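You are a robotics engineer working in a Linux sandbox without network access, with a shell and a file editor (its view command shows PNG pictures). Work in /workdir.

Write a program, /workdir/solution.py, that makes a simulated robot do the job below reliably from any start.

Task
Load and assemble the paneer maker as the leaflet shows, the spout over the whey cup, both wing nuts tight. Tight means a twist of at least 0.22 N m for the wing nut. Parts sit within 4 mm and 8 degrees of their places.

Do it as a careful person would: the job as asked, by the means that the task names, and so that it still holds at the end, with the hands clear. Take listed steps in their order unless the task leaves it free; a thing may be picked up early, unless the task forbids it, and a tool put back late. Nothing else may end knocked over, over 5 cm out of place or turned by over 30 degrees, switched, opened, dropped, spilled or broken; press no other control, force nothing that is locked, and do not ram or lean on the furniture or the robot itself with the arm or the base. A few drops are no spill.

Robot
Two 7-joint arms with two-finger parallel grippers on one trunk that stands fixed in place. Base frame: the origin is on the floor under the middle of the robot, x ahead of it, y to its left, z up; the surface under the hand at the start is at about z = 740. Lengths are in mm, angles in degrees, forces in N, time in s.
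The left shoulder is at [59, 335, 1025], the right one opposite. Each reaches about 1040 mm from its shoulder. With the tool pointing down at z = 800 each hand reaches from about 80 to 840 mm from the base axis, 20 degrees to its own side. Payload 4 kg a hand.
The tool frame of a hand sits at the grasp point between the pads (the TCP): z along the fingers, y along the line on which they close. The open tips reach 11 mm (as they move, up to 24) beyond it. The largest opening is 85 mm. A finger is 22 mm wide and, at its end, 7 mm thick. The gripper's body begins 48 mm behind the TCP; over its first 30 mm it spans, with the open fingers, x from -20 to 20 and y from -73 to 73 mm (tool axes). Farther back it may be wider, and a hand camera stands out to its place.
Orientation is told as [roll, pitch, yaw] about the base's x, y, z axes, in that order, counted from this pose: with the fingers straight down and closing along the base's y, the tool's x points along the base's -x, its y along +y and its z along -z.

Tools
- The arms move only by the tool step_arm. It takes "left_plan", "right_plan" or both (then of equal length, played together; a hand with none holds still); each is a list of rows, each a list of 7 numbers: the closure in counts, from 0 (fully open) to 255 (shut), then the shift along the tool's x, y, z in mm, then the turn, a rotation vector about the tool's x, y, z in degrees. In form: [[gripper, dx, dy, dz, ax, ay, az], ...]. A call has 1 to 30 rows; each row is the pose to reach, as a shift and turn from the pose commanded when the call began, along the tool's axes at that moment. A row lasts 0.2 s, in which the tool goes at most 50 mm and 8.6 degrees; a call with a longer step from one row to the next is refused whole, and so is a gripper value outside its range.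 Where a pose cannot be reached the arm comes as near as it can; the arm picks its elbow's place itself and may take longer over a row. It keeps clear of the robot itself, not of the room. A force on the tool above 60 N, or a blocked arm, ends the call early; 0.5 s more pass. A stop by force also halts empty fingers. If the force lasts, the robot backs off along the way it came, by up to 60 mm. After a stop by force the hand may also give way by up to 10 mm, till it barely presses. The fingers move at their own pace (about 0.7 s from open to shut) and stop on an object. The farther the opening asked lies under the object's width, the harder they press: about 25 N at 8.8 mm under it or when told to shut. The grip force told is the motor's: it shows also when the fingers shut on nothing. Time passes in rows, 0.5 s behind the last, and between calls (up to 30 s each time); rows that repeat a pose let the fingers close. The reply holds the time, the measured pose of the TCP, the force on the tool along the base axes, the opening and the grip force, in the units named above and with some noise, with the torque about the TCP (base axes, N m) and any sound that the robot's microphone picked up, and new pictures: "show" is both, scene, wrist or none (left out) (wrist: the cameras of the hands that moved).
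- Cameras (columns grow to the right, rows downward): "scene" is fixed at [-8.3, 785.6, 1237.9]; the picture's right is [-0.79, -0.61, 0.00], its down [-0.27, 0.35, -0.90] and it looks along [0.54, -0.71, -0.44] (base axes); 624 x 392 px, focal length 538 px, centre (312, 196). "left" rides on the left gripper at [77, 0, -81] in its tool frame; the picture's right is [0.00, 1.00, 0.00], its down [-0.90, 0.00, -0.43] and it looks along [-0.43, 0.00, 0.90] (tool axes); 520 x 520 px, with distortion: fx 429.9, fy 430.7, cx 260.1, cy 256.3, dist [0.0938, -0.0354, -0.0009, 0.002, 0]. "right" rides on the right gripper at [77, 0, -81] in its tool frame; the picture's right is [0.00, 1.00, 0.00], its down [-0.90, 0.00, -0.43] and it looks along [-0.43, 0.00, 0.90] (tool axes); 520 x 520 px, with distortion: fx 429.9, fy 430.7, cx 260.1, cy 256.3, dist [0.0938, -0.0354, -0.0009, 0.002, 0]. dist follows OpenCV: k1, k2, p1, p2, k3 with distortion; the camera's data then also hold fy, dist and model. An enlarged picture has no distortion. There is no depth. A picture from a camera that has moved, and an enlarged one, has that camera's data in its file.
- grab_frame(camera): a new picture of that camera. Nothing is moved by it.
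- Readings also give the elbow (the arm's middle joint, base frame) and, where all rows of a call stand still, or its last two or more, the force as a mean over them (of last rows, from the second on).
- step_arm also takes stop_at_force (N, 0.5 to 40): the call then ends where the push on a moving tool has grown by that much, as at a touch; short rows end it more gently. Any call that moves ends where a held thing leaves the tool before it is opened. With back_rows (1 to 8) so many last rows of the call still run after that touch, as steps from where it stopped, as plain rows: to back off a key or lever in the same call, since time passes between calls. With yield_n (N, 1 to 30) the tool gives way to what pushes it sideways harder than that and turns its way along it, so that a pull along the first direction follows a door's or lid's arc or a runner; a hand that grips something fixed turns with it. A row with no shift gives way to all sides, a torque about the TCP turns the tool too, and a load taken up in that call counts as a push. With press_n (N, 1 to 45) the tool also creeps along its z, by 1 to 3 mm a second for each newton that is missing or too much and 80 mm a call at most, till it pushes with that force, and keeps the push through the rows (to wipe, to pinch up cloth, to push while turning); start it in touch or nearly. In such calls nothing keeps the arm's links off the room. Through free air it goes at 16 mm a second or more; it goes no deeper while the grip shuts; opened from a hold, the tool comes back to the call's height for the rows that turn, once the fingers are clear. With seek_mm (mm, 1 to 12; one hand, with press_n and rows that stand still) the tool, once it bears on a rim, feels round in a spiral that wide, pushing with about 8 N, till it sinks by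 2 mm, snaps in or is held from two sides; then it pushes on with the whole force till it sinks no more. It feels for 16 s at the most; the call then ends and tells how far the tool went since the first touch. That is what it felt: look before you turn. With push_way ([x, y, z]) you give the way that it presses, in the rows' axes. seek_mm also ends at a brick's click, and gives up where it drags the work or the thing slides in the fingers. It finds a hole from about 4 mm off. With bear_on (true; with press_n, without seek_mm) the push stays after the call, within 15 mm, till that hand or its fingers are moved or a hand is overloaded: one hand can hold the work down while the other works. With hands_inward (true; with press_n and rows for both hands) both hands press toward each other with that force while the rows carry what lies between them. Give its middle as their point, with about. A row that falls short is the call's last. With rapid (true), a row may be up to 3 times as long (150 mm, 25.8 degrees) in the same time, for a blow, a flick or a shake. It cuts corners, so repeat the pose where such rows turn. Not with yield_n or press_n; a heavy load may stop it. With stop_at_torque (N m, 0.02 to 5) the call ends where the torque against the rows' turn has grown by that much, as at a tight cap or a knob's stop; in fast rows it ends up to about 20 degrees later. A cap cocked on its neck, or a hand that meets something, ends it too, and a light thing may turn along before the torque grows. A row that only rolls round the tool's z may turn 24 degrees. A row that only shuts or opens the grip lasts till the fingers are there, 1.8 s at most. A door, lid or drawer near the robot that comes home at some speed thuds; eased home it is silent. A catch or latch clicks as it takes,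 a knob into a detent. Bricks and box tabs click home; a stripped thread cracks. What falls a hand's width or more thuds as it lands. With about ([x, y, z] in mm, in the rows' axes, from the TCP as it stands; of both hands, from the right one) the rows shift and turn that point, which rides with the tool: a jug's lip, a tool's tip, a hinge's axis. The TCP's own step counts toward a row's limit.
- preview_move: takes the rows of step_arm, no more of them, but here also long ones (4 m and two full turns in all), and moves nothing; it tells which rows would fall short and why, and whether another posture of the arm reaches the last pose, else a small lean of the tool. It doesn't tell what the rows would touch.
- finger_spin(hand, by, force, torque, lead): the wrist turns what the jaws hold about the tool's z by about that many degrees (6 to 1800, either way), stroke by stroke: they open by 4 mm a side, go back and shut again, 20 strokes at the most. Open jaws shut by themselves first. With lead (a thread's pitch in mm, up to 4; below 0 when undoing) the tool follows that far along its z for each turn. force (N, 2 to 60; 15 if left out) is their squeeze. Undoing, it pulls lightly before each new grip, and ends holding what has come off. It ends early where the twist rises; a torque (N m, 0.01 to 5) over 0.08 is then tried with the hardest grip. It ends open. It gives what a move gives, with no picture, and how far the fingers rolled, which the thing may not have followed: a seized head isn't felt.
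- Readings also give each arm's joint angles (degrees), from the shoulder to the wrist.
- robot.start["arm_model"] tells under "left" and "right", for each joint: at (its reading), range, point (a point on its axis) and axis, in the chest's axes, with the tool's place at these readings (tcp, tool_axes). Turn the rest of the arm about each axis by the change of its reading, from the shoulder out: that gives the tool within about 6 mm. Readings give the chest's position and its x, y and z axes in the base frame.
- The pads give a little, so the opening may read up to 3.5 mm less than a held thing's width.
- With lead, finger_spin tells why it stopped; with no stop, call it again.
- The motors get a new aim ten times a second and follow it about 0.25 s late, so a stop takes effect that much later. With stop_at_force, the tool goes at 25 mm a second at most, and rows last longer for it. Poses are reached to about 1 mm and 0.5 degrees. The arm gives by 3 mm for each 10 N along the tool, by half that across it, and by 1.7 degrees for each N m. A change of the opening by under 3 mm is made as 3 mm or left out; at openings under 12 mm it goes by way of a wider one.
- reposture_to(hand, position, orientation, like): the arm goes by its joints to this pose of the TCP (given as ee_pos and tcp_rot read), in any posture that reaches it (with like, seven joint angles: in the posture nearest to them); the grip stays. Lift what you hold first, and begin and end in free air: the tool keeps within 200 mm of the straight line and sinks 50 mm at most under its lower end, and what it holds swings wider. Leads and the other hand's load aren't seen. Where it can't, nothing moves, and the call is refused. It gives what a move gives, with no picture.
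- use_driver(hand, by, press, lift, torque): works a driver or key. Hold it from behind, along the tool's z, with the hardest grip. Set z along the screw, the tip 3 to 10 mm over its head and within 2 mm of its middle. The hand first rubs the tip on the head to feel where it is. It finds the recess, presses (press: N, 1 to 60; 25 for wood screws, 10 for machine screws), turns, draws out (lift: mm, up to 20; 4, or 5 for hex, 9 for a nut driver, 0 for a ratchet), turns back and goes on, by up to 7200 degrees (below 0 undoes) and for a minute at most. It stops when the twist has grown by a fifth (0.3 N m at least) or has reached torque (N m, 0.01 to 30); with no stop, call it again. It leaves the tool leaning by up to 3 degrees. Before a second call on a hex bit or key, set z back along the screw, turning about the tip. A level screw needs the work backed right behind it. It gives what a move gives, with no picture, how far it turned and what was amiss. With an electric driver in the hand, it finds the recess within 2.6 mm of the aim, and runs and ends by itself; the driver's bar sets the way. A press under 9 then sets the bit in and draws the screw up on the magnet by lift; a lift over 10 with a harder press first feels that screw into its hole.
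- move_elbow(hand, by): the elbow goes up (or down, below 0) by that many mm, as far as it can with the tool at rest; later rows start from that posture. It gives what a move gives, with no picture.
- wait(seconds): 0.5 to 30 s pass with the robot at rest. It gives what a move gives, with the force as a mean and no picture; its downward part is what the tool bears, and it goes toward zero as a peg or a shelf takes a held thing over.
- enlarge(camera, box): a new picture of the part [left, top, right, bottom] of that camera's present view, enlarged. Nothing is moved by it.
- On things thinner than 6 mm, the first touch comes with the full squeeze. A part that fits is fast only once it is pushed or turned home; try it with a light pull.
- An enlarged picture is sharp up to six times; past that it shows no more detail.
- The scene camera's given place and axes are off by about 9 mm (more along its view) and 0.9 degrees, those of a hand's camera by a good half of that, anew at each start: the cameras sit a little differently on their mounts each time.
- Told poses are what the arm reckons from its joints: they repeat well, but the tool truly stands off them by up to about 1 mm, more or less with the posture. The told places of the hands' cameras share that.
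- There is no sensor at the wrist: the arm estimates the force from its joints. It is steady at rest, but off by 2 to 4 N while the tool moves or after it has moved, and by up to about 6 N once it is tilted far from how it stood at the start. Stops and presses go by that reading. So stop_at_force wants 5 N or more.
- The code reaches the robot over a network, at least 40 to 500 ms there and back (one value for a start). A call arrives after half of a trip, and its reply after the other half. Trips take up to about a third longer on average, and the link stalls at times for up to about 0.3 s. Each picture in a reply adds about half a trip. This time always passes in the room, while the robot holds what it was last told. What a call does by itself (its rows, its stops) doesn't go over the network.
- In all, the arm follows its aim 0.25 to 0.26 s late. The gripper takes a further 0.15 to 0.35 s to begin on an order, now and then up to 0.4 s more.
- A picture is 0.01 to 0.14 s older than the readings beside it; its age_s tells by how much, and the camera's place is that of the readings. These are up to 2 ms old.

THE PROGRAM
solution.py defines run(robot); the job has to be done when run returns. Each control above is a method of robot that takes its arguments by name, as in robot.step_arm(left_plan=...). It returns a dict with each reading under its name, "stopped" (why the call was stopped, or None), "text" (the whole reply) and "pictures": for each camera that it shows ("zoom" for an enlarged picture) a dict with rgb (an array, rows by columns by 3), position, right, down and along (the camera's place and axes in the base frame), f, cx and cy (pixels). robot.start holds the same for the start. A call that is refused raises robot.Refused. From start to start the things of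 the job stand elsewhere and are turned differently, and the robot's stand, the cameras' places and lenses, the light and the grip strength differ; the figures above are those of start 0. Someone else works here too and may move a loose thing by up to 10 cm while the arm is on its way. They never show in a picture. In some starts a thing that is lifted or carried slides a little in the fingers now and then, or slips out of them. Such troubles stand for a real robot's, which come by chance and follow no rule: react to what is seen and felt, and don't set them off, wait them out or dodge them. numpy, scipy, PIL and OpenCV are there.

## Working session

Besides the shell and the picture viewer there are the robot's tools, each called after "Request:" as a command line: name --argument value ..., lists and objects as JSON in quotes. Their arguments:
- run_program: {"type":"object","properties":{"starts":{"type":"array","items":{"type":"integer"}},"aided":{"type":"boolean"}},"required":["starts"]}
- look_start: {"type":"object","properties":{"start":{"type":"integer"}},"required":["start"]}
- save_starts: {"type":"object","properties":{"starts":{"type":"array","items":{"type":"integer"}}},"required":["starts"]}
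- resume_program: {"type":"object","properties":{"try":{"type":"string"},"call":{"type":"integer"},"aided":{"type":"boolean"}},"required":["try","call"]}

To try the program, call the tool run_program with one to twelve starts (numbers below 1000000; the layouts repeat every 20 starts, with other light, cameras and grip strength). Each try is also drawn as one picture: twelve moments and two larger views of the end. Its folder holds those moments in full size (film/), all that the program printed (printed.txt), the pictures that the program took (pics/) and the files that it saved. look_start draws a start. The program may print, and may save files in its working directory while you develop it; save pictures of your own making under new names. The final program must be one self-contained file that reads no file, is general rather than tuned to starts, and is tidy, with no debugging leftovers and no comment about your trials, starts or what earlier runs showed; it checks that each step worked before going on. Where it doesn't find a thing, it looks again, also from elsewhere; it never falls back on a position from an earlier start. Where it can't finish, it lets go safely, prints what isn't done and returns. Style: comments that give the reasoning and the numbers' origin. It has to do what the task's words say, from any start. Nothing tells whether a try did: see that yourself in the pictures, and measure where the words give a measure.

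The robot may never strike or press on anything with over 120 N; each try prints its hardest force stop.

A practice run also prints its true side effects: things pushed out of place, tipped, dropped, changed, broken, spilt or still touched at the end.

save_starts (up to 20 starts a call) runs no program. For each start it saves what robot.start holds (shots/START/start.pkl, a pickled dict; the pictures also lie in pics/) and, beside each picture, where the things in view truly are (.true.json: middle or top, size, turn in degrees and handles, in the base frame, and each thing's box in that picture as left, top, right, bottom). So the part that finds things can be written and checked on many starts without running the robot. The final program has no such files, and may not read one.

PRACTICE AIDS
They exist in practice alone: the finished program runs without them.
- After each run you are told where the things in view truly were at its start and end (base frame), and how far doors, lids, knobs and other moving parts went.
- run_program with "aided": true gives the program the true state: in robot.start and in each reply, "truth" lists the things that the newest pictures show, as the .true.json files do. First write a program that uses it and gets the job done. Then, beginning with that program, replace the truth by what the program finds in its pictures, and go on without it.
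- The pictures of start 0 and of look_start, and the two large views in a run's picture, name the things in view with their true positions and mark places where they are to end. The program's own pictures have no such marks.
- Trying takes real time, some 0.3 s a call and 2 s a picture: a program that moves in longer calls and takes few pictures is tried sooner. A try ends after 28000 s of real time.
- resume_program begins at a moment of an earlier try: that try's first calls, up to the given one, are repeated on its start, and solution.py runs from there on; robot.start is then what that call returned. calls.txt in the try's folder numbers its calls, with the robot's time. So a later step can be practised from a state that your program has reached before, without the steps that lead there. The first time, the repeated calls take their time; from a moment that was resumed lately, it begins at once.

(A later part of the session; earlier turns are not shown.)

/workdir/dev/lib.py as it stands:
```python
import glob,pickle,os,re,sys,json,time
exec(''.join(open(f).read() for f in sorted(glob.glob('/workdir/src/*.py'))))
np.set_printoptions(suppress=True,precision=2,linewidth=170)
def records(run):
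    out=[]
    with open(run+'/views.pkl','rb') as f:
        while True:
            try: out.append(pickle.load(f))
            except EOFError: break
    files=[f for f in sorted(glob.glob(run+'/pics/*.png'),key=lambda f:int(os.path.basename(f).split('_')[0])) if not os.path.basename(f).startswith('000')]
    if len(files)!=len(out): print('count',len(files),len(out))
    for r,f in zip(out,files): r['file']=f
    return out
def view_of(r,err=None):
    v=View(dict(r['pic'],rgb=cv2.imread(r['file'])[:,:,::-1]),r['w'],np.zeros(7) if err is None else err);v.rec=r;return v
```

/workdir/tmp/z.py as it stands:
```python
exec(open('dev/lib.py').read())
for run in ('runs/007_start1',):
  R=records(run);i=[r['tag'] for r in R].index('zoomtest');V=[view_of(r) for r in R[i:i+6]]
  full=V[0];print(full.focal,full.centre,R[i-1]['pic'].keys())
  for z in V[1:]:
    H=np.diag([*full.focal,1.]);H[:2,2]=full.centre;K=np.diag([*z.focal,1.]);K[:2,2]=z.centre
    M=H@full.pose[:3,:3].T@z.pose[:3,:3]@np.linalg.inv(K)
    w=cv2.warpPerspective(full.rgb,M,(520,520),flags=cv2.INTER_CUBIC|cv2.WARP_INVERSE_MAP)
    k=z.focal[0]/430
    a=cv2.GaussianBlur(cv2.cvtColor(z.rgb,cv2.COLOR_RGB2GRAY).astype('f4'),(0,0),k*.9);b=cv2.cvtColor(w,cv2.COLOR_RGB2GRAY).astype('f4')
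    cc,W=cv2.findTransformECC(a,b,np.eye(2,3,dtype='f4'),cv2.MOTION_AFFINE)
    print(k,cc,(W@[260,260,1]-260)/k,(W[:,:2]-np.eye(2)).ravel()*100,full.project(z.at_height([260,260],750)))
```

Request:
run_program --starts '[1,2,3,4,5,7,8,9,10]' --aided true

```text
start 1: the program ran to its end; ended at 209 s after 76 calls; force stops 0; side effects: none; picture: runs/007_start1/film.png
truly, at the start (base frame, mm): paneer maker base middle [418.0, 60.0, 846.0], turned 1.0 degrees; drip dish middle [595.0, 480.0, 756.0], turned 167.0 degrees; whey cup middle [314.0, -235.0, 759.0], turned 173.0 degrees; drain disc middle [322.0, 485.0, 751.0], turned -46.0 degrees; cake of curd middle [422.0, 456.0, 758.0], turned -154.0 degrees; drain disc middle [365.0, 356.0, 754.0], turned -95.0 degrees; cake of curd middle [326.0, 270.0, 758.0], turned 175.0 degrees; cheese hoop middle [593.0, 268.0, 781.0], turned 122.0 degrees; follower middle [437.0, 268.0, 768.0], turned 151.0 degrees; press bar middle [562.0, -210.0, 757.0], turned -90.0 degrees; spring seat middle [405.0, -129.0, 754.0], turned -76.0 degrees; press spring middle [630.0, -167.0, 748.0], turned 104.0 degrees; thick washer middle [502.0, -177.0, 752.0], turned 11.0 degrees; spring seat middle [437.0, -292.0, 754.0], turned -35.0 degrees; press spring middle [338.0, -163.0, 765.0], turned 47.0 degrees; thick washer middle [377.0, -261.0, 752.0], turned -70.0 degrees
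truly, at the end (base frame, mm): paneer maker base middle [418.0, 60.0, 846.0], turned 1.0 degrees; drip dish middle [595.0, 480.0, 756.0], turned 167.0 degrees; whey cup middle [314.0, -235.0, 759.0], turned 173.0 degrees; drain disc middle [322.0, 485.0, 751.0], turned -46.0 degrees; cake of curd middle [422.0, 456.0, 758.0], turned -154.0 degrees; drain disc middle [365.0, 356.0, 754.0], turned -95.0 degrees; cake of curd middle [326.0, 270.0, 758.0], turned 175.0 degrees; cheese hoop middle [593.0, 268.0, 781.0], turned 122.0 degrees; follower middle [437.0, 268.0, 768.0], turned 151.0 degrees; press bar middle [562.0, -210.0, 757.0], turned -90.0 degrees; spring seat middle [405.0, -129.0, 754.0], turned -76.0 degrees; press spring middle [630.0, -167.0, 748.0], turned 104.0 degrees; thick washer middle [502.0, -177.0, 752.0], turned 11.0 degrees; spring seat middle [437.0, -292.0, 754.0], turned -35.0 degrees; press spring middle [338.0, -163.0, 765.0], turned 47.0 degrees; thick washer middle [377.0, -261.0, 752.0], turned -70.0 degrees

start 2: the program ran to its end; ended at 227 s after 62 calls; force stops 0; side effects: none; picture: runs/007_start2/film.png
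truly, at the start (base frame, mm): paneer maker base middle [491.0, -82.0, 846.0], turned 2.0 degrees; drip dish middle [622.0, 322.0, 758.0], turned -65.0 degrees; whey cup middle [507.0, -430.0, 762.0], turned -90.0 degrees; drain disc middle [397.0, 340.0, 754.0], turned -130.0 degrees; cake of curd middle [500.0, 229.0, 758.0], turned -174.0 degrees; drain disc middle [427.0, 207.0, 754.0], turned 77.0 degrees; cake of curd middle [675.0, 137.0, 754.0], turned -8.0 degrees; cheese hoop middle [587.0, 125.0, 781.0], turned -4.0 degrees; follower middle [489.0, 124.0, 768.0], turned 151.0 degrees; press bar middle [612.0, -360.0, 757.0], turned -90.0 degrees; spring seat middle [392.0, -453.0, 754.0], turned 161.0 degrees; press spring middle [449.0, -445.0, 765.0], turned -125.0 degrees; thick washer middle [394.0, -311.0, 752.0], turned 164.0 degrees; spring seat middle [437.0, -320.0, 754.0], turned -90.0 degrees; press spring middle [524.0, -368.0, 765.0], turned -169.0 degrees; thick washer middle [542.0, -330.0, 752.0], turned -90.0 degrees
truly, at the end (base frame, mm): paneer maker base middle [491.0, -82.0, 846.0], turned 2.0 degrees; drip dish middle [622.0, 322.0, 758.0], turned -65.0 degrees; whey cup middle [507.0, -430.0, 762.0], turned -90.0 degrees; drain disc middle [397.0, 340.0, 754.0], turned -130.0 degrees; cake of curd middle [500.0, 229.0, 758.0], turned -174.0 degrees; drain disc middle [427.0, 207.0, 754.0], turned 77.0 degrees; cake of curd middle [675.0, 137.0, 754.0], turned -8.0 degrees; cheese hoop middle [587.0, 125.0, 781.0], turned -4.0 degrees; follower middle [489.0, 124.0, 768.0], turned 151.0 degrees; press bar middle [612.0, -360.0, 757.0], turned -90.0 degrees; spring seat middle [392.0, -453.0, 754.0], turned 161.0 degrees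; press spring middle [449.0, -445.0, 765.0], turned -125.0 degrees; thick washer middle [394.0, -311.0, 752.0], turned 164.0 degrees; spring seat middle [437.0, -320.0, 754.0], turned -90.0 degrees; press spring middle [524.0, -368.0, 765.0], turned -169.0 degrees; thick washer middle [542.0, -330.0, 752.0], turned -90.0 degrees

start 3: the program ran to its end; ended at 201 s after 62 calls; force stops 0; side effects: none; picture: runs/007_start3/film.png
truly, at the start (base frame, mm): paneer maker base middle [562.0, -78.0, 846.0], turned -75.0 degrees; drip dish middle [698.0, 312.0, 758.0], turned -9.0 degrees; whey cup middle [553.0, -334.0, 762.0], turned 123.0 degrees; drain disc middle [479.0, 109.0, 753.0], turned -138.0 degrees; cake of curd middle [556.0, 335.0, 758.0], turned 175.0 degrees; drain disc middle [486.0, 202.0, 754.0], turned -45.0 degrees; cake of curd middle [462.0, 337.0, 754.0], turned -29.0 degrees; cheese hoop middle [731.0, 141.0, 781.0], turned -9.0 degrees; follower middle [567.0, 129.0, 768.0], turned 90.0 degrees; press bar middle [712.0, -360.0, 757.0], turned -90.0 degrees; spring seat middle [555.0, -276.0, 754.0], turned 162.0 degrees; press spring middle [468.0, -374.0, 755.0], turned 5.0 degrees; thick washer middle [631.0, -305.0, 752.0], turned 29.0 degrees; press spring middle [460.0, -440.0, 755.0], turned 101.0 degrees; wing nut middle [457.0, -331.0, 750.0], turned 91.0 degrees; wing nut middle [563.0, -429.0, 758.0], turned -73.0 degrees
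truly, at the end (base frame, mm): paneer maker base middle [562.0, -78.0, 846.0], turned -75.0 degrees; drip dish middle [698.0, 312.0, 758.0], turned -9.0 degrees; whey cup middle [553.0, -334.0, 762.0], turned 123.0 degrees; drain disc middle [479.0, 109.0, 753.0], turned -138.0 degrees; cake of curd middle [556.0, 335.0, 758.0], turned 175.0 degrees; drain disc middle [486.0, 202.0, 754.0], turned -45.0 degrees; cake of curd middle [462.0, 337.0, 754.0], turned -29.0 degrees; cheese hoop middle [731.0, 141.0, 781.0], turned -9.0 degrees; follower middle [567.0, 129.0, 768.0], turned 90.0 degrees; press bar middle [712.0, -360.0, 757.0], turned -90.0 degrees; spring seat middle [555.0, -276.0, 754.0], turned 162.0 degrees; press spring middle [468.0, -374.0, 755.0], turned 5.0 degrees; press spring middle [460.0, -440.0, 755.0], turned 101.0 degrees; wing nut middle [457.0, -331.0, 750.0], turned 91.0 degrees; wing nut middle [563.0, -429.0, 758.0], turned -73.0 degrees

start 4: the program ran to its end; ended at 215 s after 62 calls; force stops 0; side effects: none; picture: runs/007_start4/film.png
truly, at the start (base frame, mm): paneer maker base middle [645.0, 73.0, 846.0], turned -1.0 degrees; drip dish middle [815.0, 496.0, 758.0], turned -8.0 degrees; whey cup middle [638.0, -278.0, 762.0], turned -171.0 degrees; drain disc middle [773.0, 246.0, 751.0], turned -45.0 degrees; cake of curd middle [669.0, 465.0, 758.0], turned -90.0 degrees; drain disc middle [557.0, 375.0, 754.0], turned -94.0 degrees; cake of curd middle [533.0, 247.0, 754.0], turned 24.0 degrees; cheese hoop middle [756.0, 379.0, 781.0], turned -113.0 degrees; follower middle [591.0, 486.0, 768.0], turned -142.0 degrees; press bar middle [798.0, -241.0, 757.0], turned 86.0 degrees;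 spring seat middle [724.0, -266.0, 754.0], turned -55.0 degrees; press spring middle [567.0, -125.0, 765.0], turned -90.0 degrees; thick washer middle [567.0, -248.0, 752.0], turned -132.0 degrees; spring seat middle [701.0, -173.0, 754.0], turned 167.0 degrees; press spring middle [539.0, -162.0, 765.0], turned 102.0 degrees; thick washer middle [701.0, -120.0, 752.0], turned 91.0 degrees
truly, at the end (base frame, mm): paneer maker base middle [645.0, 73.0, 846.0], turned -1.0 degrees; drip dish middle [815.0, 496.0, 758.0], turned -8.0 degrees; whey cup middle [638.0, -278.0, 762.0], turned -171.0 degrees; drain disc middle [773.0, 246.0, 751.0], turned -45.0 degrees; cake of curd middle [669.0, 465.0, 758.0], turned -90.0 degrees; drain disc middle [557.0, 375.0, 754.0], turned -94.0 degrees; cake of curd middle [533.0, 247.0, 754.0], turned 24.0 degrees; cheese hoop middle [756.0, 379.0, 781.0], turned -113.0 degrees; follower middle [591.0, 486.0, 768.0], turned -142.0 degrees; press bar middle [798.0, -241.0, 757.0], turned 86.0 degrees; spring seat middle [724.0, -266.0, 754.0], turned -55.0 degrees; press spring middle [567.0, -125.0, 765.0], turned -90.0 degrees; spring seat middle [701.0, -173.0, 754.0], turned 167.0 degrees; press spring middle [539.0, -162.0, 765.0], turned 102.0 degrees; thick washer middle [701.0, -120.0, 752.0], turned 91.0 degrees; wing nut middle [547.0, -199.0, 758.0], turned -174.0 degrees

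start 5: the program ran to its end; ended at 208 s after 62 calls; force stops 0; side effects: none; picture: runs/007_start5/film.png
truly, at the start (base frame, mm): paneer maker base middle [525.0, -13.0, 846.0], turned -82.0 degrees; drip dish middle [663.0, 349.0, 757.0], turned -84.0 degrees; whey cup middle [489.0, -401.0, 762.0], turned 140.0 degrees; drain disc middle [674.0, 247.0, 750.0], turned 151.0 degrees; cake of curd middle [420.0, 389.0, 758.0], turned -33.0 degrees; drain disc middle [545.0, 413.0, 750.0], turned 128.0 degrees; cake of curd middle [497.0, 268.0, 758.0], turned -90.0 degrees; cheese hoop middle [592.0, 184.0, 781.0], turned 93.0 degrees; follower middle [360.0, 169.0, 764.0], turned 79.0 degrees; press bar middle [612.0, -254.0, 757.0], turned -76.0 degrees; spring seat middle [662.0, -384.0, 751.0], turned -138.0 degrees; press spring middle [457.0, -350.0, 765.0], turned -4.0 degrees; thick washer middle [474.0, -242.0, 752.0], turned 111.0 degrees; spring seat middle [577.0, -399.0, 754.0], turned -38.0 degrees; press spring middle [544.0, -290.0, 765.0], turned 141.0 degrees; thick washer middle [517.0, -226.0, 752.0], turned -13.0 degrees
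truly, at the end (base frame, mm): paneer maker base middle [525.0, -13.0, 846.0], turned -82.0 degrees; drip dish middle [663.0, 349.0, 757.0], turned -84.0 degrees; whey cup middle [489.0, -401.0, 762.0], turned 140.0 degrees; drain disc middle [674.0, 247.0, 750.0], turned 151.0 degrees; cake of curd middle [420.0, 389.0, 758.0], turned -33.0 degrees; drain disc middle [545.0, 413.0, 750.0], turned 128.0 degrees; cake of curd middle [497.0, 268.0, 758.0], turned -90.0 degrees; cheese hoop middle [592.0, 184.0, 781.0], turned 93.0 degrees; follower middle [360.0, 169.0, 764.0], turned 79.0 degrees; press bar middle [612.0, -254.0, 757.0], turned -76.0 degrees; press spring middle [457.0, -350.0, 765.0], turned -4.0 degrees; thick washer middle [474.0, -242.0, 752.0], turned 111.0 degrees; spring seat middle [577.0, -399.0, 754.0], turned -38.0 degrees; press spring middle [544.0, -290.0, 765.0], turned 141.0 degrees; thick washer middle [517.0, -226.0, 752.0], turned -13.0 degrees; wing nut middle [378.0, -385.0, 758.0], turned -107.0 degrees

start 7: the program ran to its end; ended at 228 s after 62 calls; force stops 0; side effects: none; picture: runs/007_start7/film.png
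truly, at the start (base frame, mm): paneer maker base middle [654.0, 107.0, 846.0], turned 89.0 degrees; drip dish middle [604.0, 503.0, 758.0], turned 16.0 degrees; whey cup middle [642.0, -259.0, 762.0], turned 5.0 degrees; drain disc middle [476.0, 493.0, 751.0], turned 14.0 degrees; cake of curd middle [478.0, 393.0, 755.0], turned -108.0 degrees; drain disc middle [497.0, 265.0, 754.0], turned 135.0 degrees; cake of curd middle [611.0, 395.0, 758.0], turned -88.0 degrees; cheese hoop middle [744.0, 329.0, 781.0], turned -36.0 degrees; follower middle [613.0, 285.0, 768.0], turned 90.0 degrees; press bar middle [730.0, -163.0, 757.0], turned -71.0 degrees; spring seat middle [487.0, -121.0, 754.0], turned 40.0 degrees; press spring middle [488.0, -282.0, 765.0], turned 120.0 degrees; thick washer middle [760.0, -296.0, 751.0], turned 44.0 degrees; spring seat middle [650.0, -195.0, 754.0], turned -153.0 degrees; press spring middle [609.0, -190.0, 765.0], turned -97.0 degrees; thick washer middle [462.0, -208.0, 742.0], turned -9.0 degrees
truly, at the end (base frame, mm): paneer maker base middle [654.0, 107.0, 846.0], turned 89.0 degrees; drip dish middle [604.0, 503.0, 758.0], turned 16.0 degrees; whey cup middle [642.0, -259.0, 762.0], turned 5.0 degrees; drain disc middle [476.0, 493.0, 751.0], turned 14.0 degrees; cake of curd middle [478.0, 393.0, 755.0], turned -108.0 degrees; drain disc middle [497.0, 265.0, 754.0], turned 135.0 degrees; cake of curd middle [611.0, 395.0, 758.0], turned -88.0 degrees; cheese hoop middle [744.0, 329.0, 781.0], turned -36.0 degrees; follower middle [613.0, 285.0, 768.0], turned 90.0 degrees; press bar middle [730.0, -163.0, 757.0], turned -71.0 degrees; spring seat middle [487.0, -121.0, 754.0], turned 40.0 degrees; press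 spring middle [488.0, -282.0, 765.0], turned 120.0 degrees; spring seat middle [650.0, -195.0, 754.0], turned -153.0 degrees; press spring middle [609.0, -190.0, 765.0], turned -97.0 degrees; thick washer middle [462.0, -208.0, 742.0], turned -9.0 degrees; wing nut middle [580.0, -300.0, 758.0], turned 5.0 degrees

start 8: the program ran to its end; ended at 203 s after 62 calls; force stops 0; side effects: none; picture: runs/007_start8/film.png
truly, at the start (base frame, mm): paneer maker base middle [427.0, -3.0, 846.0], turned -11.0 degrees; drip dish middle [609.0, 386.0, 758.0], turned -92.0 degrees; whey cup middle [457.0, -330.0, 762.0], turned -90.0 degrees; drain disc middle [334.0, 264.0, 754.0], turned -177.0 degrees; cake of curd middle [373.0, 458.0, 758.0], turned 83.0 degrees; drain disc middle [336.0, 350.0, 753.0], turned -141.0 degrees; cake of curd middle [580.0, 297.0, 758.0], turned 89.0 degrees; cheese hoop middle [456.0, 457.0, 781.0], turned -16.0 degrees; follower middle [411.0, 217.0, 768.0], turned 50.0 degrees; press bar middle [519.0, -355.0, 757.0], turned -92.0 degrees; spring seat middle [454.0, -187.0, 754.0], turned -1.0 degrees; press spring middle [331.0, -183.0, 765.0], turned 159.0 degrees; thick washer middle [598.0, -186.0, 752.0], turned 116.0 degrees; spring seat middle [520.0, -180.0, 754.0], turned -150.0 degrees; press spring middle [623.0, -312.0, 748.0], turned -95.0 degrees; thick washer middle [394.0, -208.0, 752.0], turned -24.0 degrees
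truly, at the end (base frame, mm): paneer maker base middle [427.0, -3.0, 846.0], turned -11.0 degrees; drip dish middle [609.0, 386.0, 758.0], turned -92.0 degrees; whey cup middle [457.0, -330.0, 762.0], turned -90.0 degrees; drain disc middle [334.0, 264.0, 754.0], turned -177.0 degrees; cake of curd middle [373.0, 458.0, 758.0], turned 83.0 degrees; drain disc middle [336.0, 350.0, 753.0], turned -141.0 degrees; cake of curd middle [580.0, 297.0, 758.0], turned 89.0 degrees; cheese hoop middle [456.0, 457.0, 781.0], turned -16.0 degrees; follower middle [411.0, 217.0, 768.0], turned 50.0 degrees; press bar middle [519.0, -355.0, 757.0], turned -92.0 degrees; spring seat middle [454.0, -187.0, 754.0], turned -1.0 degrees; press spring middle [331.0, -183.0, 765.0], turned 159.0 degrees; thick washer middle [598.0, -186.0, 752.0], turned 116.0 degrees; spring seat middle [520.0, -180.0, 754.0], turned -150.0 degrees; press spring middle [623.0, -312.0, 748.0], turned -95.0 degrees; thick washer middle [394.0, -208.0, 752.0], turned -24.0 degrees

start 9: the program ran to its end; ended at 210 s after 62 calls; force stops 0; side effects: none; picture: runs/007_start9/film.png
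truly, at the start (base frame, mm): paneer maker base middle [526.0, -88.0, 846.0], turned -177.0 degrees; drip dish middle [666.0, 347.0, 757.0], turned -150.0 degrees; whey cup middle [499.0, -389.0, 762.0], turned -177.0 degrees; drain disc middle [518.0, 105.0, 754.0], turned 139.0 degrees; cake of curd middle [497.0, 300.0, 758.0], turned -90.0 degrees; drain disc middle [417.0, 218.0, 754.0], turned -90.0 degrees; cake of curd middle [567.0, 226.0, 758.0], turned 79.0 degrees; cheese hoop middle [632.0, 118.0, 781.0], turned -118.0 degrees; follower middle [401.0, 105.0, 768.0], turned 170.0 degrees; press bar middle [614.0, -360.0, 757.0], turned -90.0 degrees; spring seat middle [475.0, -323.0, 754.0], turned -147.0 degrees; press spring middle [523.0, -267.0, 765.0], turned 116.0 degrees; thick washer middle [380.0, -341.0, 752.0], turned -180.0 degrees; spring seat middle [566.0, -372.0, 754.0], turned 10.0 degrees; press spring middle [366.0, -419.0, 755.0], turned 121.0 degrees; thick washer middle [520.0, -328.0, 752.0], turned -13.0 degrees
truly, at the end (base frame, mm): paneer maker base middle [526.0, -88.0, 846.0], turned -177.0 degrees; drip dish middle [666.0, 347.0, 757.0], turned -150.0 degrees; whey cup middle [499.0, -389.0, 762.0], turned -177.0 degrees; drain disc middle [518.0, 105.0, 754.0], turned 139.0 degrees; cake of curd middle [497.0, 300.0, 758.0], turned -90.0 degrees; drain disc middle [417.0, 218.0, 754.0], turned -90.0 degrees; cake of curd middle [567.0, 226.0, 758.0], turned 79.0 degrees; cheese hoop middle [632.0, 118.0, 781.0], turned -118.0 degrees; follower middle [401.0, 105.0, 768.0], turned 170.0 degrees; press bar middle [614.0, -360.0, 757.0], turned -90.0 degrees; spring seat middle [475.0, -323.0, 754.0], turned -147.0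 degrees; press spring middle [523.0, -267.0, 765.0], turned 116.0 degrees; thick washer middle [380.0, -341.0, 752.0], turned -180.0 degrees; spring seat middle [566.0, -372.0, 754.0], turned 10.0 degrees; press spring middle [366.0, -419.0, 755.0], turned 121.0 degrees; thick washer middle [520.0, -328.0, 752.0], turned -13.0 degrees

start 10: the program ran to its end; ended at 215 s after 62 calls; force stops 0; side effects: none; picture: runs/007_start10/film.png
truly, at the start (base frame, mm): paneer maker base middle [595.0, -44.0, 846.0], turned -18.0 degrees; drip dish middle [737.0, 305.0, 758.0], turned -96.0 degrees; whey cup middle [607.0, -380.0, 762.0], turned -90.0 degrees; drain disc middle [484.0, 398.0, 750.0], turned 135.0 degrees; cake of curd middle [615.0, 412.0, 755.0], turned 48.0 degrees; drain disc middle [491.0, 307.0, 754.0], turned 157.0 degrees; cake of curd middle [598.0, 277.0, 758.0], turned -102.0 degrees; cheese hoop middle [731.0, 192.0, 781.0], turned -178.0 degrees; follower middle [517.0, 228.0, 768.0], turned -101.0 degrees; press bar middle [712.0, -310.0, 757.0], turned -90.0 degrees; spring seat middle [761.0, -262.0, 752.0], turned -179.0 degrees; press spring middle [544.0, -223.0, 765.0], turned 55.0 degrees; thick washer middle [458.0, -279.0, 742.0], turned 172.0 degrees; spring seat middle [562.0, -318.0, 754.0], turned -160.0 degrees; press spring middle [644.0, -314.0, 765.0], turned -80.0 degrees; thick washer middle [655.0, -241.0, 752.0], turned 13.0 degrees
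truly, at the end (base frame, mm): paneer maker base middle [595.0, -44.0, 846.0], turned -18.0 degrees; drip dish middle [737.0, 305.0, 758.0], turned -96.0 degrees; whey cup middle [607.0, -380.0, 762.0], turned -90.0 degrees; drain disc middle [484.0, 398.0, 750.0], turned 135.0 degrees; cake of curd middle [615.0, 412.0, 755.0], turned 48.0 degrees; drain disc middle [491.0, 307.0, 754.0], turned 157.0 degrees; cake of curd middle [598.0, 277.0, 758.0], turned -102.0 degrees; cheese hoop middle [731.0, 192.0, 781.0], turned -178.0 degrees; follower middle [517.0, 228.0, 768.0], turned -101.0 degrees; press bar middle [712.0, -310.0, 757.0], turned -90.0 degrees; press spring middle [544.0, -223.0, 765.0], turned 55.0 degrees; thick washer middle [458.0, -279.0, 742.0], turned 172.0 degrees; spring seat middle [562.0, -318.0, 754.0], turned -160.0 degrees; press spring middle [644.0, -314.0, 765.0], turned -80.0 degrees; thick washer middle [655.0, -241.0, 752.0], turned 13.0 degrees; wing nut middle [594.0, -218.0, 758.0], turned -16.0 degrees
```

Request:
run_program --starts '[11,12,13,14,15,16,17,18,19]' --aided true

```text
start 11: the program ran to its end; ended at 208 s after 62 calls; force stops 0; side effects: none; picture: runs/008_start11/film.png
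truly, at the start (base frame, mm): paneer maker base middle [552.0, 2.0, 846.0], turned 156.0 degrees; drip dish middle [671.0, 330.0, 756.0], turned -153.0 degrees; whey cup middle [515.0, -341.0, 762.0], turned 8.0 degrees; drain disc middle [508.0, 376.0, 754.0], turned -154.0 degrees; cake of curd middle [372.0, 258.0, 757.0], turned -101.0 degrees; drain disc middle [369.0, 154.0, 753.0], turned -11.0 degrees; cake of curd middle [497.0, 275.0, 758.0], turned -92.0 degrees; cheese hoop middle [601.0, 187.0, 781.0], turned -106.0 degrees; follower middle [455.0, 195.0, 768.0], turned -92.0 degrees; press bar middle [612.0, -310.0, 757.0], turned -90.0 degrees; spring seat middle [480.0, -266.0, 754.0], turned 68.0 degrees; press spring middle [386.0, -400.0, 765.0], turned -86.0 degrees; thick washer middle [425.0, -262.0, 752.0], turned -178.0 degrees; spring seat middle [656.0, -380.0, 754.0], turned 9.0 degrees; press spring middle [362.0, -296.0, 755.0], turned 19.0 degrees; thick washer middle [506.0, -225.0, 752.0], turned 91.0 degrees
truly, at the end (base frame, mm): paneer maker base middle [552.0, 2.0, 846.0], turned 156.0 degrees; drip dish middle [671.0, 330.0, 756.0], turned -153.0 degrees; whey cup middle [515.0, -341.0, 762.0], turned 8.0 degrees; drain disc middle [508.0, 376.0, 754.0], turned -154.0 degrees; cake of curd middle [372.0, 258.0, 757.0], turned -101.0 degrees; drain disc middle [369.0, 154.0, 753.0], turned -11.0 degrees; cake of curd middle [497.0, 275.0, 758.0], turned -92.0 degrees; cheese hoop middle [601.0, 187.0, 781.0], turned -106.0 degrees; follower middle [455.0, 195.0, 768.0], turned -92.0 degrees; press bar middle [612.0, -310.0, 757.0], turned -90.0 degrees; spring seat middle [480.0, -266.0, 754.0], turned 68.0 degrees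; press spring middle [386.0, -400.0, 765.0], turned -86.0 degrees; thick washer middle [425.0, -262.0, 752.0], turned -178.0 degrees; press spring middle [362.0, -296.0, 755.0], turned 19.0 degrees; thick washer middle [506.0, -225.0, 752.0], turned 91.0 degrees; wing nut middle [403.0, -362.0, 758.0], turned -2.0 degrees

start 12: the program ran to its end; ended at 207 s after 62 calls; force stops 0; side effects: none; picture: runs/008_start12/film.png
truly, at the start (base frame, mm): paneer maker base middle [687.0, -13.0, 846.0], turned -87.0 degrees; drip dish middle [815.0, 376.0, 758.0], turned -142.0 degrees; whey cup middle [729.0, -380.0, 762.0], turned 9.0 degrees; drain disc middle [567.0, 397.0, 754.0], turned 92.0 degrees; cake of curd middle [679.0, 352.0, 758.0], turned -99.0 degrees; drain disc middle [550.0, 256.0, 754.0], turned 53.0 degrees; cake of curd middle [670.0, 153.0, 758.0], turned -124.0 degrees; cheese hoop middle [691.0, 234.0, 781.0], turned 167.0 degrees; follower middle [528.0, 147.0, 763.0], turned 148.0 degrees; press bar middle [784.0, -240.0, 757.0], turned 69.0 degrees; spring seat middle [514.0, -401.0, 744.0], turned -43.0 degrees; press spring middle [642.0, -303.0, 765.0], turned -74.0 degrees; thick washer middle [664.0, -221.0, 752.0], turned 55.0 degrees; spring seat middle [518.0, -256.0, 750.0], turned -71.0 degrees; press spring middle [622.0, -266.0, 765.0], turned -58.0 degrees; thick washer middle [604.0, -219.0, 752.0], turned 66.0 degrees
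truly, at the end (base frame, mm): paneer maker base middle [687.0, -13.0, 846.0], turned -87.0 degrees; drip dish middle [815.0, 376.0, 758.0], turned -142.0 degrees; whey cup middle [729.0, -380.0, 762.0], turned 9.0 degrees; drain disc middle [567.0, 397.0, 754.0], turned 92.0 degrees; cake of curd middle [679.0, 352.0, 758.0], turned -99.0 degrees; drain disc middle [550.0, 256.0, 754.0], turned 53.0 degrees; cake of curd middle [670.0, 153.0, 758.0], turned -124.0 degrees; cheese hoop middle [691.0, 234.0, 781.0], turned 167.0 degrees; follower middle [528.0, 147.0, 763.0], turned 148.0 degrees; press bar middle [784.0, -240.0, 757.0], turned 69.0 degrees; spring seat middle [514.0, -401.0, 744.0], turned -43.0 degrees; spring seat middle [518.0, -256.0, 750.0], turned -71.0 degrees; press spring middle [622.0, -266.0, 765.0], turned -58.0 degrees; wing nut middle [587.0, -403.0, 760.0], turned -90.0 degrees

start 13: the program ran to its end; ended at 214 s after 62 calls; force stops 0; side effects: none; picture: runs/008_start13/film.png
truly, at the start (base frame, mm): paneer maker base middle [541.0, -29.0, 846.0], turned 69.0 degrees; drip dish middle [597.0, 368.0, 758.0], turned -59.0 degrees; whey cup middle [557.0, -380.0, 762.0], turned -90.0 degrees; drain disc middle [435.0, 366.0, 752.0], turned -2.0 degrees; cake of curd middle [577.0, 255.0, 758.0], turned -91.0 degrees; drain disc middle [430.0, 292.0, 752.0], turned -168.0 degrees; cake of curd middle [556.0, 164.0, 758.0], turned 153.0 degrees; cheese hoop middle [664.0, 209.0, 781.0], turned -161.0 degrees; follower middle [415.0, 209.0, 764.0], turned 110.0 degrees; press bar middle [686.0, -360.0, 757.0], turned 85.0 degrees; spring seat middle [409.0, -243.0, 744.0], turned -100.0 degrees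; press spring middle [505.0, -222.0, 765.0], turned -144.0 degrees; thick washer middle [508.0, -339.0, 752.0], turned 125.0 degrees; spring seat middle [444.0, -384.0, 754.0], turned -21.0 degrees; press spring middle [523.0, -293.0, 765.0], turned -44.0 degrees; thick washer middle [611.0, -395.0, 752.0], turned -40.0 degrees
truly, at the end (base frame, mm): paneer maker base middle [541.0, -29.0, 846.0], turned 69.0 degrees; drip dish middle [597.0, 368.0, 758.0], turned -59.0 degrees; whey cup middle [557.0, -380.0, 762.0], turned -90.0 degrees; drain disc middle [435.0, 366.0, 752.0], turned -2.0 degrees; cake of curd middle [577.0, 255.0, 758.0], turned -91.0 degrees; drain disc middle [430.0, 292.0, 752.0], turned -168.0 degrees; cake of curd middle [556.0, 164.0, 758.0], turned 153.0 degrees; cheese hoop middle [664.0, 209.0, 781.0], turned -161.0 degrees; follower middle [415.0, 209.0, 764.0], turned 110.0 degrees; press bar middle [686.0, -360.0, 757.0], turned 85.0 degrees; spring seat middle [409.0, -243.0, 744.0], turned -100.0 degrees; press spring middle [505.0, -222.0, 765.0], turned -144.0 degrees; spring seat middle [444.0, -384.0, 754.0], turned -21.0 degrees; press spring middle [523.0, -293.0, 765.0], turned -44.0 degrees; wing nut middle [434.0, -317.0, 758.0], turned -117.0 degrees; spring board middle [567.0, -310.0, 751.0], turned -90.0 degrees

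start 14: the program ran to its end; ended at 210 s after 62 calls; force stops 0; side effects: none; picture: runs/008_start14/film.png
truly, at the start (base frame, mm): paneer maker base middle [577.0, 16.0, 846.0], turned 149.0 degrees; drip dish middle [703.0, 452.0, 755.0], turned 149.0 degrees; whey cup middle [413.0, -170.0, 758.0], turned 108.0 degrees; drain disc middle [571.0, 212.0, 754.0], turned -56.0 degrees; cake of curd middle [537.0, 424.0, 758.0], turned 33.0 degrees; drain disc middle [469.0, 346.0, 754.0], turned -101.0 degrees; cake of curd middle [547.0, 331.0, 758.0], turned -101.0 degrees; cheese hoop middle [684.0, 272.0, 781.0], turned 110.0 degrees; follower middle [458.0, 229.0, 768.0], turned -106.0 degrees; press bar middle [662.0, -260.0, 757.0], turned -90.0 degrees; spring seat middle [520.0, -166.0, 754.0], turned 149.0 degrees; press spring middle [412.0, -291.0, 755.0], turned -131.0 degrees; thick washer middle [413.0, -235.0, 742.0], turned 34.0 degrees; spring seat middle [545.0, -232.0, 754.0], turned -23.0 degrees; press spring middle [615.0, -194.0, 765.0], turned -86.0 degrees; thick washer middle [713.0, -180.0, 749.0], turned 93.0 degrees
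truly, at the end (base frame, mm): paneer maker base middle [577.0, 16.0, 846.0], turned 149.0 degrees; drip dish middle [703.0, 452.0, 755.0], turned 149.0 degrees; whey cup middle [413.0, -170.0, 758.0], turned 108.0 degrees; drain disc middle [571.0, 212.0, 754.0], turned -56.0 degrees; cake of curd middle [537.0, 424.0, 758.0], turned 33.0 degrees; drain disc middle [469.0, 346.0, 754.0], turned -101.0 degrees; cake of curd middle [547.0, 331.0, 758.0], turned -101.0 degrees; cheese hoop middle [684.0, 272.0, 781.0], turned 110.0 degrees; follower middle [458.0, 229.0, 768.0], turned -106.0 degrees; press bar middle [662.0, -260.0, 757.0], turned -90.0 degrees; spring seat middle [520.0, -166.0, 754.0], turned 149.0 degrees; press spring middle [412.0, -291.0, 755.0], turned -131.0 degrees; thick washer middle [413.0, -235.0, 742.0], turned 34.0 degrees; spring seat middle [545.0, -232.0, 754.0], turned -23.0 degrees; press spring middle [615.0, -194.0, 765.0], turned -86.0 degrees; wing nut middle [582.0, -355.0, 758.0], turned -2.0 degrees

start 15: the program ran to its end; ended at 195 s after 62 calls; force stops 0; side effects: none; picture: runs/008_start15/film.png
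truly, at the start (base frame, mm): paneer maker base middle [597.0, 6.0, 846.0], turned -15.0 degrees; drip dish middle [707.0, 342.0, 758.0], turned -94.0 degrees; whey cup middle [589.0, -381.0, 762.0], turned 166.0 degrees; drain disc middle [469.0, 406.0, 754.0], turned -29.0 degrees; cake of curd middle [564.0, 410.0, 758.0], turned 126.0 degrees; drain disc middle [433.0, 209.0, 754.0], turned -31.0 degrees; cake of curd middle [545.0, 294.0, 758.0], turned -92.0 degrees; cheese hoop middle [666.0, 234.0, 781.0], turned -96.0 degrees; follower middle [538.0, 221.0, 768.0], turned 107.0 degrees; press bar middle [709.0, -389.0, 757.0], turned 127.0 degrees; spring seat middle [505.0, -233.0, 754.0], turned -38.0 degrees; press spring middle [549.0, -244.0, 765.0], turned 159.0 degrees; thick washer middle [617.0, -227.0, 752.0], turned 122.0 degrees; spring seat middle [540.0, -310.0, 754.0], turned 105.0 degrees; press spring middle [516.0, -364.0, 765.0], turned 72.0 degrees; thick washer middle [589.0, -274.0, 752.0], turned -88.0 degrees
truly, at the end (base frame, mm): paneer maker base middle [597.0, 6.0, 846.0], turned -15.0 degrees; drip dish middle [707.0, 342.0, 758.0], turned -94.0 degrees; whey cup middle [589.0, -381.0, 762.0], turned 166.0 degrees; drain disc middle [469.0, 406.0, 754.0], turned -29.0 degrees; cake of curd middle [564.0, 410.0, 758.0], turned 126.0 degrees; drain disc middle [433.0, 209.0, 754.0], turned -31.0 degrees; cake of curd middle [545.0, 294.0, 758.0], turned -92.0 degrees; cheese hoop middle [666.0, 234.0, 781.0], turned -96.0 degrees; follower middle [538.0, 221.0, 768.0], turned 107.0 degrees; press bar middle [709.0, -389.0, 757.0], turned 127.0 degrees; spring seat middle [505.0, -233.0, 754.0], turned -38.0 degrees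; press spring middle [549.0, -244.0, 765.0], turned 159.0 degrees; spring seat middle [540.0, -310.0, 754.0], turned 105.0 degrees; press spring middle [516.0, -364.0, 765.0], turned 72.0 degrees; thick washer middle [589.0, -274.0, 752.0], turned -88.0 degrees; wing nut middle [419.0, -270.0, 749.0], turned 113.0 degrees

start 16: the program ran to its end; ended at 196 s after 62 calls; force stops 0; side effects: none; picture: runs/008_start16/film.png
truly, at the start (base frame, mm): paneer maker base middle [571.0, 59.0, 846.0], turned 164.0 degrees; drip dish middle [712.0, 487.0, 758.0], turned -166.0 degrees; whey cup middle [569.0, -280.0, 762.0], turned -159.0 degrees; drain disc middle [426.0, 260.0, 752.0], turned 152.0 degrees; cake of curd middle [594.0, 480.0, 758.0], turned 32.0 degrees; drain disc middle [410.0, 508.0, 744.0], turned 170.0 degrees; cake of curd middle [684.0, 316.0, 758.0], turned -151.0 degrees; cheese hoop middle [511.0, 469.0, 781.0], turned 174.0 degrees; follower middle [457.0, 344.0, 768.0], turned -110.0 degrees; press bar middle [662.0, -210.0, 757.0], turned -90.0 degrees; spring seat middle [411.0, -290.0, 744.0], turned 67.0 degrees; press spring middle [603.0, -155.0, 765.0], turned -18.0 degrees; thick washer middle [539.0, -191.0, 752.0], turned -109.0 degrees; spring seat middle [712.0, -278.0, 751.0], turned -77.0 degrees; press spring middle [501.0, -188.0, 765.0], turned -86.0 degrees; thick washer middle [504.0, -248.0, 752.0], turned 159.0 degrees
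truly, at the end (base frame, mm): paneer maker base middle [571.0, 59.0, 846.0], turned 164.0 degrees; drip dish middle [712.0, 487.0, 758.0], turned -166.0 degrees; whey cup middle [569.0, -280.0, 762.0], turned -159.0 degrees; drain disc middle [426.0, 260.0, 752.0], turned 152.0 degrees; cake of curd middle [594.0, 480.0, 758.0], turned 32.0 degrees; drain disc middle [410.0, 508.0, 744.0], turned 170.0 degrees; cake of curd middle [684.0, 316.0, 758.0], turned -151.0 degrees; cheese hoop middle [511.0, 469.0, 781.0], turned 174.0 degrees; follower middle [457.0, 344.0, 768.0], turned -110.0 degrees; press bar middle [662.0, -210.0, 757.0], turned -90.0 degrees; spring seat middle [411.0, -290.0, 744.0], turned 67.0 degrees; press spring middle [603.0, -155.0, 765.0], turned -18.0 degrees; thick washer middle [539.0, -191.0, 752.0], turned -109.0 degrees; spring seat middle [712.0, -278.0, 751.0], turned -77.0 degrees; press spring middle [501.0, -188.0, 765.0], turned -86.0 degrees; wing nut middle [455.0, -255.0, 758.0], turned 90.0 degrees

start 17: the program ran to its end; ended at 198 s after 62 calls; force stops 0; side effects: none; picture: runs/008_start17/film.png
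truly, at the start (base frame, mm): paneer maker base middle [481.0, -33.0, 846.0], turned 98.0 degrees; drip dish middle [632.0, 392.0, 757.0], turned 33.0 degrees; whey cup middle [534.0, -361.0, 762.0], turned 120.0 degrees; drain disc middle [394.0, 325.0, 751.0], turned -114.0 degrees; cake of curd middle [396.0, 140.0, 754.0], turned 148.0 degrees; drain disc middle [489.0, 350.0, 754.0], turned 36.0 degrees; cake of curd middle [528.0, 254.0, 758.0], turned -88.0 degrees; cheese hoop middle [647.0, 215.0, 781.0], turned -31.0 degrees; follower middle [550.0, 180.0, 768.0], turned 175.0 degrees; press bar middle [658.0, -350.0, 757.0], turned -131.0 degrees; spring seat middle [447.0, -336.0, 754.0], turned 0.0 degrees; press spring middle [364.0, -352.0, 755.0], turned 104.0 degrees; thick washer middle [570.0, -217.0, 752.0], turned 166.0 degrees; spring seat middle [373.0, -267.0, 752.0], turned 92.0 degrees; press spring middle [608.0, -227.0, 765.0], turned -67.0 degrees; thick washer middle [444.0, -282.0, 752.0], turned -180.0 degrees
truly, at the end (base frame, mm): paneer maker base middle [481.0, -33.0, 846.0], turned 98.0 degrees; drip dish middle [632.0, 392.0, 757.0], turned 33.0 degrees; whey cup middle [534.0, -361.0, 762.0], turned 120.0 degrees; drain disc middle [394.0, 325.0, 751.0], turned -114.0 degrees; cake of curd middle [396.0, 140.0, 754.0], turned 148.0 degrees; drain disc middle [489.0, 350.0, 754.0], turned 36.0 degrees; cake of curd middle [528.0, 254.0, 758.0], turned -88.0 degrees; cheese hoop middle [647.0, 215.0, 781.0], turned -31.0 degrees; follower middle [550.0, 180.0, 768.0], turned 175.0 degrees; press bar middle [658.0, -350.0, 757.0], turned -131.0 degrees; spring seat middle [447.0, -336.0, 754.0], turned 0.0 degrees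; press spring middle [364.0, -352.0, 755.0], turned 104.0 degrees; thick washer middle [570.0, -217.0, 752.0], turned 166.0 degrees; spring seat middle [373.0, -267.0, 752.0], turned 92.0 degrees; press spring middle [608.0, -227.0, 765.0], turned -67.0 degrees; thick washer middle [444.0, -282.0, 752.0], turned -180.0 degrees

start 18: the program ran to its end; ended at 197 s after 62 calls; force stops 0; side effects: none; picture: runs/008_start18/film.png
truly, at the start (base frame, mm): paneer maker base middle [661.0, -63.0, 846.0], turned -1.0 degrees; drip dish middle [776.0, 313.0, 758.0], turned -164.0 degrees; whey cup middle [641.0, -433.0, 762.0], turned -92.0 degrees; drain disc middle [542.0, 229.0, 754.0], turned -112.0 degrees; cake of curd middle [643.0, 272.0, 758.0], turned -83.0 degrees; drain disc middle [520.0, 111.0, 750.0], turned 132.0 degrees; cake of curd middle [652.0, 191.0, 758.0], turned -83.0 degrees; cheese hoop middle [792.0, 147.0, 781.0], turned -52.0 degrees; follower middle [622.0, 105.0, 768.0], turned -83.0 degrees; press bar middle [799.0, -447.0, 756.0], turned 54.0 degrees; spring seat middle [801.0, -283.0, 752.0], turned 54.0 degrees; press spring middle [526.0, -442.0, 765.0], turned -172.0 degrees; thick washer middle [683.0, -279.0, 752.0], turned -92.0 degrees; spring seat middle [618.0, -293.0, 754.0], turned -123.0 degrees; press spring middle [525.0, -321.0, 765.0], turned -107.0 degrees; thick washer middle [677.0, -367.0, 752.0], turned -107.0 degrees
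truly, at the end (base frame, mm): paneer maker base middle [661.0, -63.0, 846.0], turned -1.0 degrees; drip dish middle [776.0, 313.0, 758.0], turned -164.0 degrees; whey cup middle [641.0, -433.0, 762.0], turned -92.0 degrees; drain disc middle [542.0, 229.0, 754.0], turned -112.0 degrees; cake of curd middle [643.0, 272.0, 758.0], turned -83.0 degrees; drain disc middle [520.0, 111.0, 750.0], turned 132.0 degrees; cake of curd middle [652.0, 191.0, 758.0], turned -83.0 degrees; cheese hoop middle [792.0, 147.0, 781.0], turned -52.0 degrees; follower middle [622.0, 105.0, 768.0], turned -83.0 degrees; press bar middle [799.0, -447.0, 756.0], turned 54.0 degrees; spring seat middle [801.0, -283.0, 752.0], turned 54.0 degrees; press spring middle [526.0, -442.0, 765.0], turned -172.0 degrees; thick washer middle [683.0, -279.0, 752.0], turned -92.0 degrees; spring seat middle [618.0, -293.0, 754.0], turned -123.0 degrees; press spring middle [525.0, -321.0, 765.0], turned -107.0 degrees; thick washer middle [677.0, -367.0, 752.0], turned -107.0 degrees

start 19: the program ran to its end; ended at 206 s after 62 calls; force stops 0; side effects: none; picture: runs/008_start19/film.png
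truly, at the start (base frame, mm): paneer maker base middle [538.0, -50.0, 846.0], turned 83.0 degrees; drip dish middle [608.0, 388.0, 758.0], turned -14.0 degrees; whey cup middle [505.0, -329.0, 762.0], turned -173.0 degrees; drain disc middle [411.0, 361.0, 754.0], turned 139.0 degrees; cake of curd middle [372.0, 134.0, 755.0], turned 31.0 degrees; drain disc middle [404.0, 280.0, 754.0], turned 9.0 degrees; cake of curd middle [659.0, 240.0, 756.0], turned 128.0 degrees; cheese hoop middle [599.0, 141.0, 778.0], turned 3.0 degrees; follower middle [502.0, 220.0, 768.0], turned 18.0 degrees; press bar middle [663.0, -397.0, 756.0], turned -106.0 degrees; spring seat middle [518.0, -388.0, 754.0], turned -161.0 degrees; press spring middle [542.0, -230.0, 765.0], turned -133.0 degrees; thick washer middle [561.0, -352.0, 752.0], turned -174.0 degrees; spring seat middle [363.0, -390.0, 744.0], turned -6.0 degrees; press spring middle [366.0, -218.0, 755.0], turned -159.0 degrees; thick washer middle [443.0, -287.0, 752.0], turned 154.0 degrees
truly, at the end (base frame, mm): paneer maker base middle [538.0, -50.0, 846.0], turned 83.0 degrees; drip dish middle [608.0, 388.0, 758.0], turned -14.0 degrees; whey cup middle [505.0, -329.0, 762.0], turned -173.0 degrees; drain disc middle [411.0, 361.0, 754.0], turned 139.0 degrees; cake of curd middle [372.0, 134.0, 755.0], turned 31.0 degrees; drain disc middle [404.0, 280.0, 754.0], turned 9.0 degrees; cake of curd middle [659.0, 240.0, 756.0], turned 128.0 degrees; cheese hoop middle [599.0, 141.0, 778.0], turned 3.0 degrees; follower middle [502.0, 220.0, 768.0], turned 18.0 degrees; press bar middle [663.0, -397.0, 756.0], turned -106.0 degrees; press spring middle [542.0, -230.0, 765.0], turned -133.0 degrees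; thick washer middle [561.0, -352.0, 752.0], turned -174.0 degrees; spring seat middle [363.0, -390.0, 744.0], turned -6.0 degrees; press spring middle [366.0, -218.0, 755.0], turned -159.0 degrees; thick washer middle [443.0, -287.0, 752.0], turned 154.0 degrees; wing nut middle [382.0, -313.0, 758.0], turned 20.0 degrees
```

```bash
cd /workdir; for i in $(seq 0 19); do echo $i $(cat runs/00[678]_start$i/out.txt | sed -E 's/\] [0-9.]+ [0-9.]+$/]/'); done; sed -i "s#('runs/006_start0','runs/006_start6')#('runs/007_start1',)#; s/R\[i-1:i+2\]/R[i:i+6]/" tmp/z.py; python3 tmp/z.py
```

```text
0 left [ 1.8 -1.2 -7.37 0.09 0.03 -0.32 0. ] 356 [784.43 155.95 900.54] right [-0.95 -0.97 5.14 0.21 -0.32 -0.36 0. ] 357 [770.04 62.79 868.5 ]
1 left [ 3.94 3.59 6.26 0.62 -0.13 0.22 0. ] 541 [745.09 101.01 892.77] right [-6.2 -0.24 -4.93 -0.17 0.6 0.33 0. ] 286 [742.07 57.92 892.09]
2 left [ 6.89 0.3 -6.27 0.18 -0.16 0.03 0. ] 196 [766.3 -74.23 870.29] right [ 3.89 -0.12 -9.16 -0.38 0.34 0.03 0. ] 559 [ 776.85 -188.01 874.79]
3 left [ 4.78 -1.81 2.91 -0.05 -0.1 0.07 0. ] 344 [922.1 27.27 898.43] right [-4.97 1.03 -4.72 -0.15 0.26 0.26 0. ] 430 [918.32 -41.19 886.19]
4 left [-0.56 -1.61 6.6 -0.29 -0. -0.1 0. ] 333 [980.42 164.03 896.25] right [ 1.23 -0.64 -3.64 -0.17 0.53 0.78 0. ] 220 [955.68 55.41 847.07]
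5 left [ 1.64 -0.45 -1.79 -0.29 0.1 0.29 0. ] 332 [800.2 20.19 898.66] right [-0.16 -2.15 -9.71 0.3 0.05 0.11 0. ] 610 [799.85 -31.43 870.59]
6 left [ 0.78 5.52 -4.38 0.15 0.1 -0.64 0. ] 442 [959.32 -36.4 890.19] right [ 1.24 -0.46 7.76 0.48 -0.21 0.06 0. ] 434 [960.85 -95.69 892.55]
7 left [-2.76 -0.26 -3.75 -0.63 0.33 -0.5 0. ] 273 [928.1 113.55 900.08] right [-2.82 1.95 10.05 -0.39 0.15 0.25 0. ] 465 [912.38 16.4 859.05]
8 left [ 4.08 -0.66 -0.3 0.02 0.16 -0.03 -0. ] 363 [763.32 43.6 905.57] right [ 1.15 -2.08 -2.09 -0.26 0.43 -0.16 0. ] 534 [757.41 -7.51 891.99]
9 left [ 4.29 0.15 -6.11 -0.12 0.69 -0.13 0. ] 357 [809.81 0.17 887.39] right [ -3.42 -1.5 -11.89 -0.25 0.33 -0.22 0. ] 313 [813.36 -48.54 911.1 ]
10 left [-3. -0.58 -6.6 0.67 0.17 0.05 0. ] 301 [931.07 93.07 912.48] right [-4.47 5.49 -9.01 0.12 0.64 0.33 0. ] 467 [907.1 -13.09 862.51]
11 left [ 2.35 -5.35 1.04 0.04 -0.1 -0.18 0. ] 378 [829.96 26.84 895.77] right [ 2.03 1.54 -2.97 -0.01 0.41 -0.4 0. ] 445 [824.31 -7.07 888.74]
12 left [ 1.69 -9.1 -6.58 0.3 -0.13 -0.08 -0. ] 246 [981.46 11.52 908.32] right [ 0.9 3.99 4.7 -0.07 0.16 -0. 0. ] 438 [977.33 -82.13 887.61]
13 left [ 4.18 3.54 1.14 -0.06 0.12 -0.03 -0. ] 245 [871.42 58.13 916.42] right [ 0.61 0.33 -3.11 -0.29 -0.69 -0.06 0. ] 551 [860.68 -51.69 877.28]
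14 left [ 6.99 2.72 -2.65 0.02 -0.45 0.5 0. ] 572 [847.93 73.49 893.61] right [-1.74 -2.22 2.73 -0.22 -0.11 0.07 0. ] 437 [833.7 13.82 866.43]
15 left [ -1.58 0.06 -13.67 0.11 0.55 0.49 0. ] 311 [860.27 85.49 907.53] right [ 2.18 -0.2 9.69 0.28 -0.23 -0.02 0. ] 212 [853.04 -2.61 906.32]
16 left [-1.57 -1.27 -4.06 0.31 -0.18 -0.15 0. ] 395 [867.39 142.64 900.4 ] right [-2.35 2.4 -1.83 -0.08 -0. -0.26 0. ] 247 [843.71 75.8 859.43]
17 left [ 4.65 -1.42 -0.52 0.15 -0.19 -0.19 -0. ] 281 [842.68 55.33 907. ] right [ 0.78 -0.72 1.67 -0.02 -0.43 0.1 0. ] 403 [832.13 -13.32 877.33]
18 left [ 2.98 -0.85 -5.07 0.05 0.25 -0.16 0. ] 554 [948.35 57.46 887.26] right [-1.51 4. 7.13 -0.14 0.13 0.36 0. ] 302 [944.29 -14.21 867.94]
19 left [ 0.04 3.01 -13.16 -0.14 0.5 0.08 0. ] 296 [840.68 52.89 904.42] right [1.31 3.24 4.27 0.15 0.45 0.2 0. ] 266 [827.53 -39.75 887.74]
[442. 442.] [260.9 256. ] dict_keys(['position', 'right', 'down', 'along', 'f', 'cx', 'cy', 'age_s'])
5.205348837209303 0.9861066895536164 [-0.35 -0.36] [-0.04 -0.06  0.01 -0.11] [250.54 249.62]
6.0488372093023255 0.9885662065301037 [-0.42 -0.49] [-0.04 -0.01 -0.13  0.15] [142.41 141.91]
6.054651162790698 0.9921899567637115 [-0.02 -0.85] [ 1.48 -0.32 -0.7   1.31] [375.73 162.04]
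2.3669767441860463 0.9914388790273225 [-0.3  -0.25] [ 0.02 -0.03  0.01  0.04] [261.21 260.35]
6.015581395348836 0.9757833344364347 [-0.41 -0.38] [-0.28  0.06  0.01 -0.1 ] [172.36 314.47]
```

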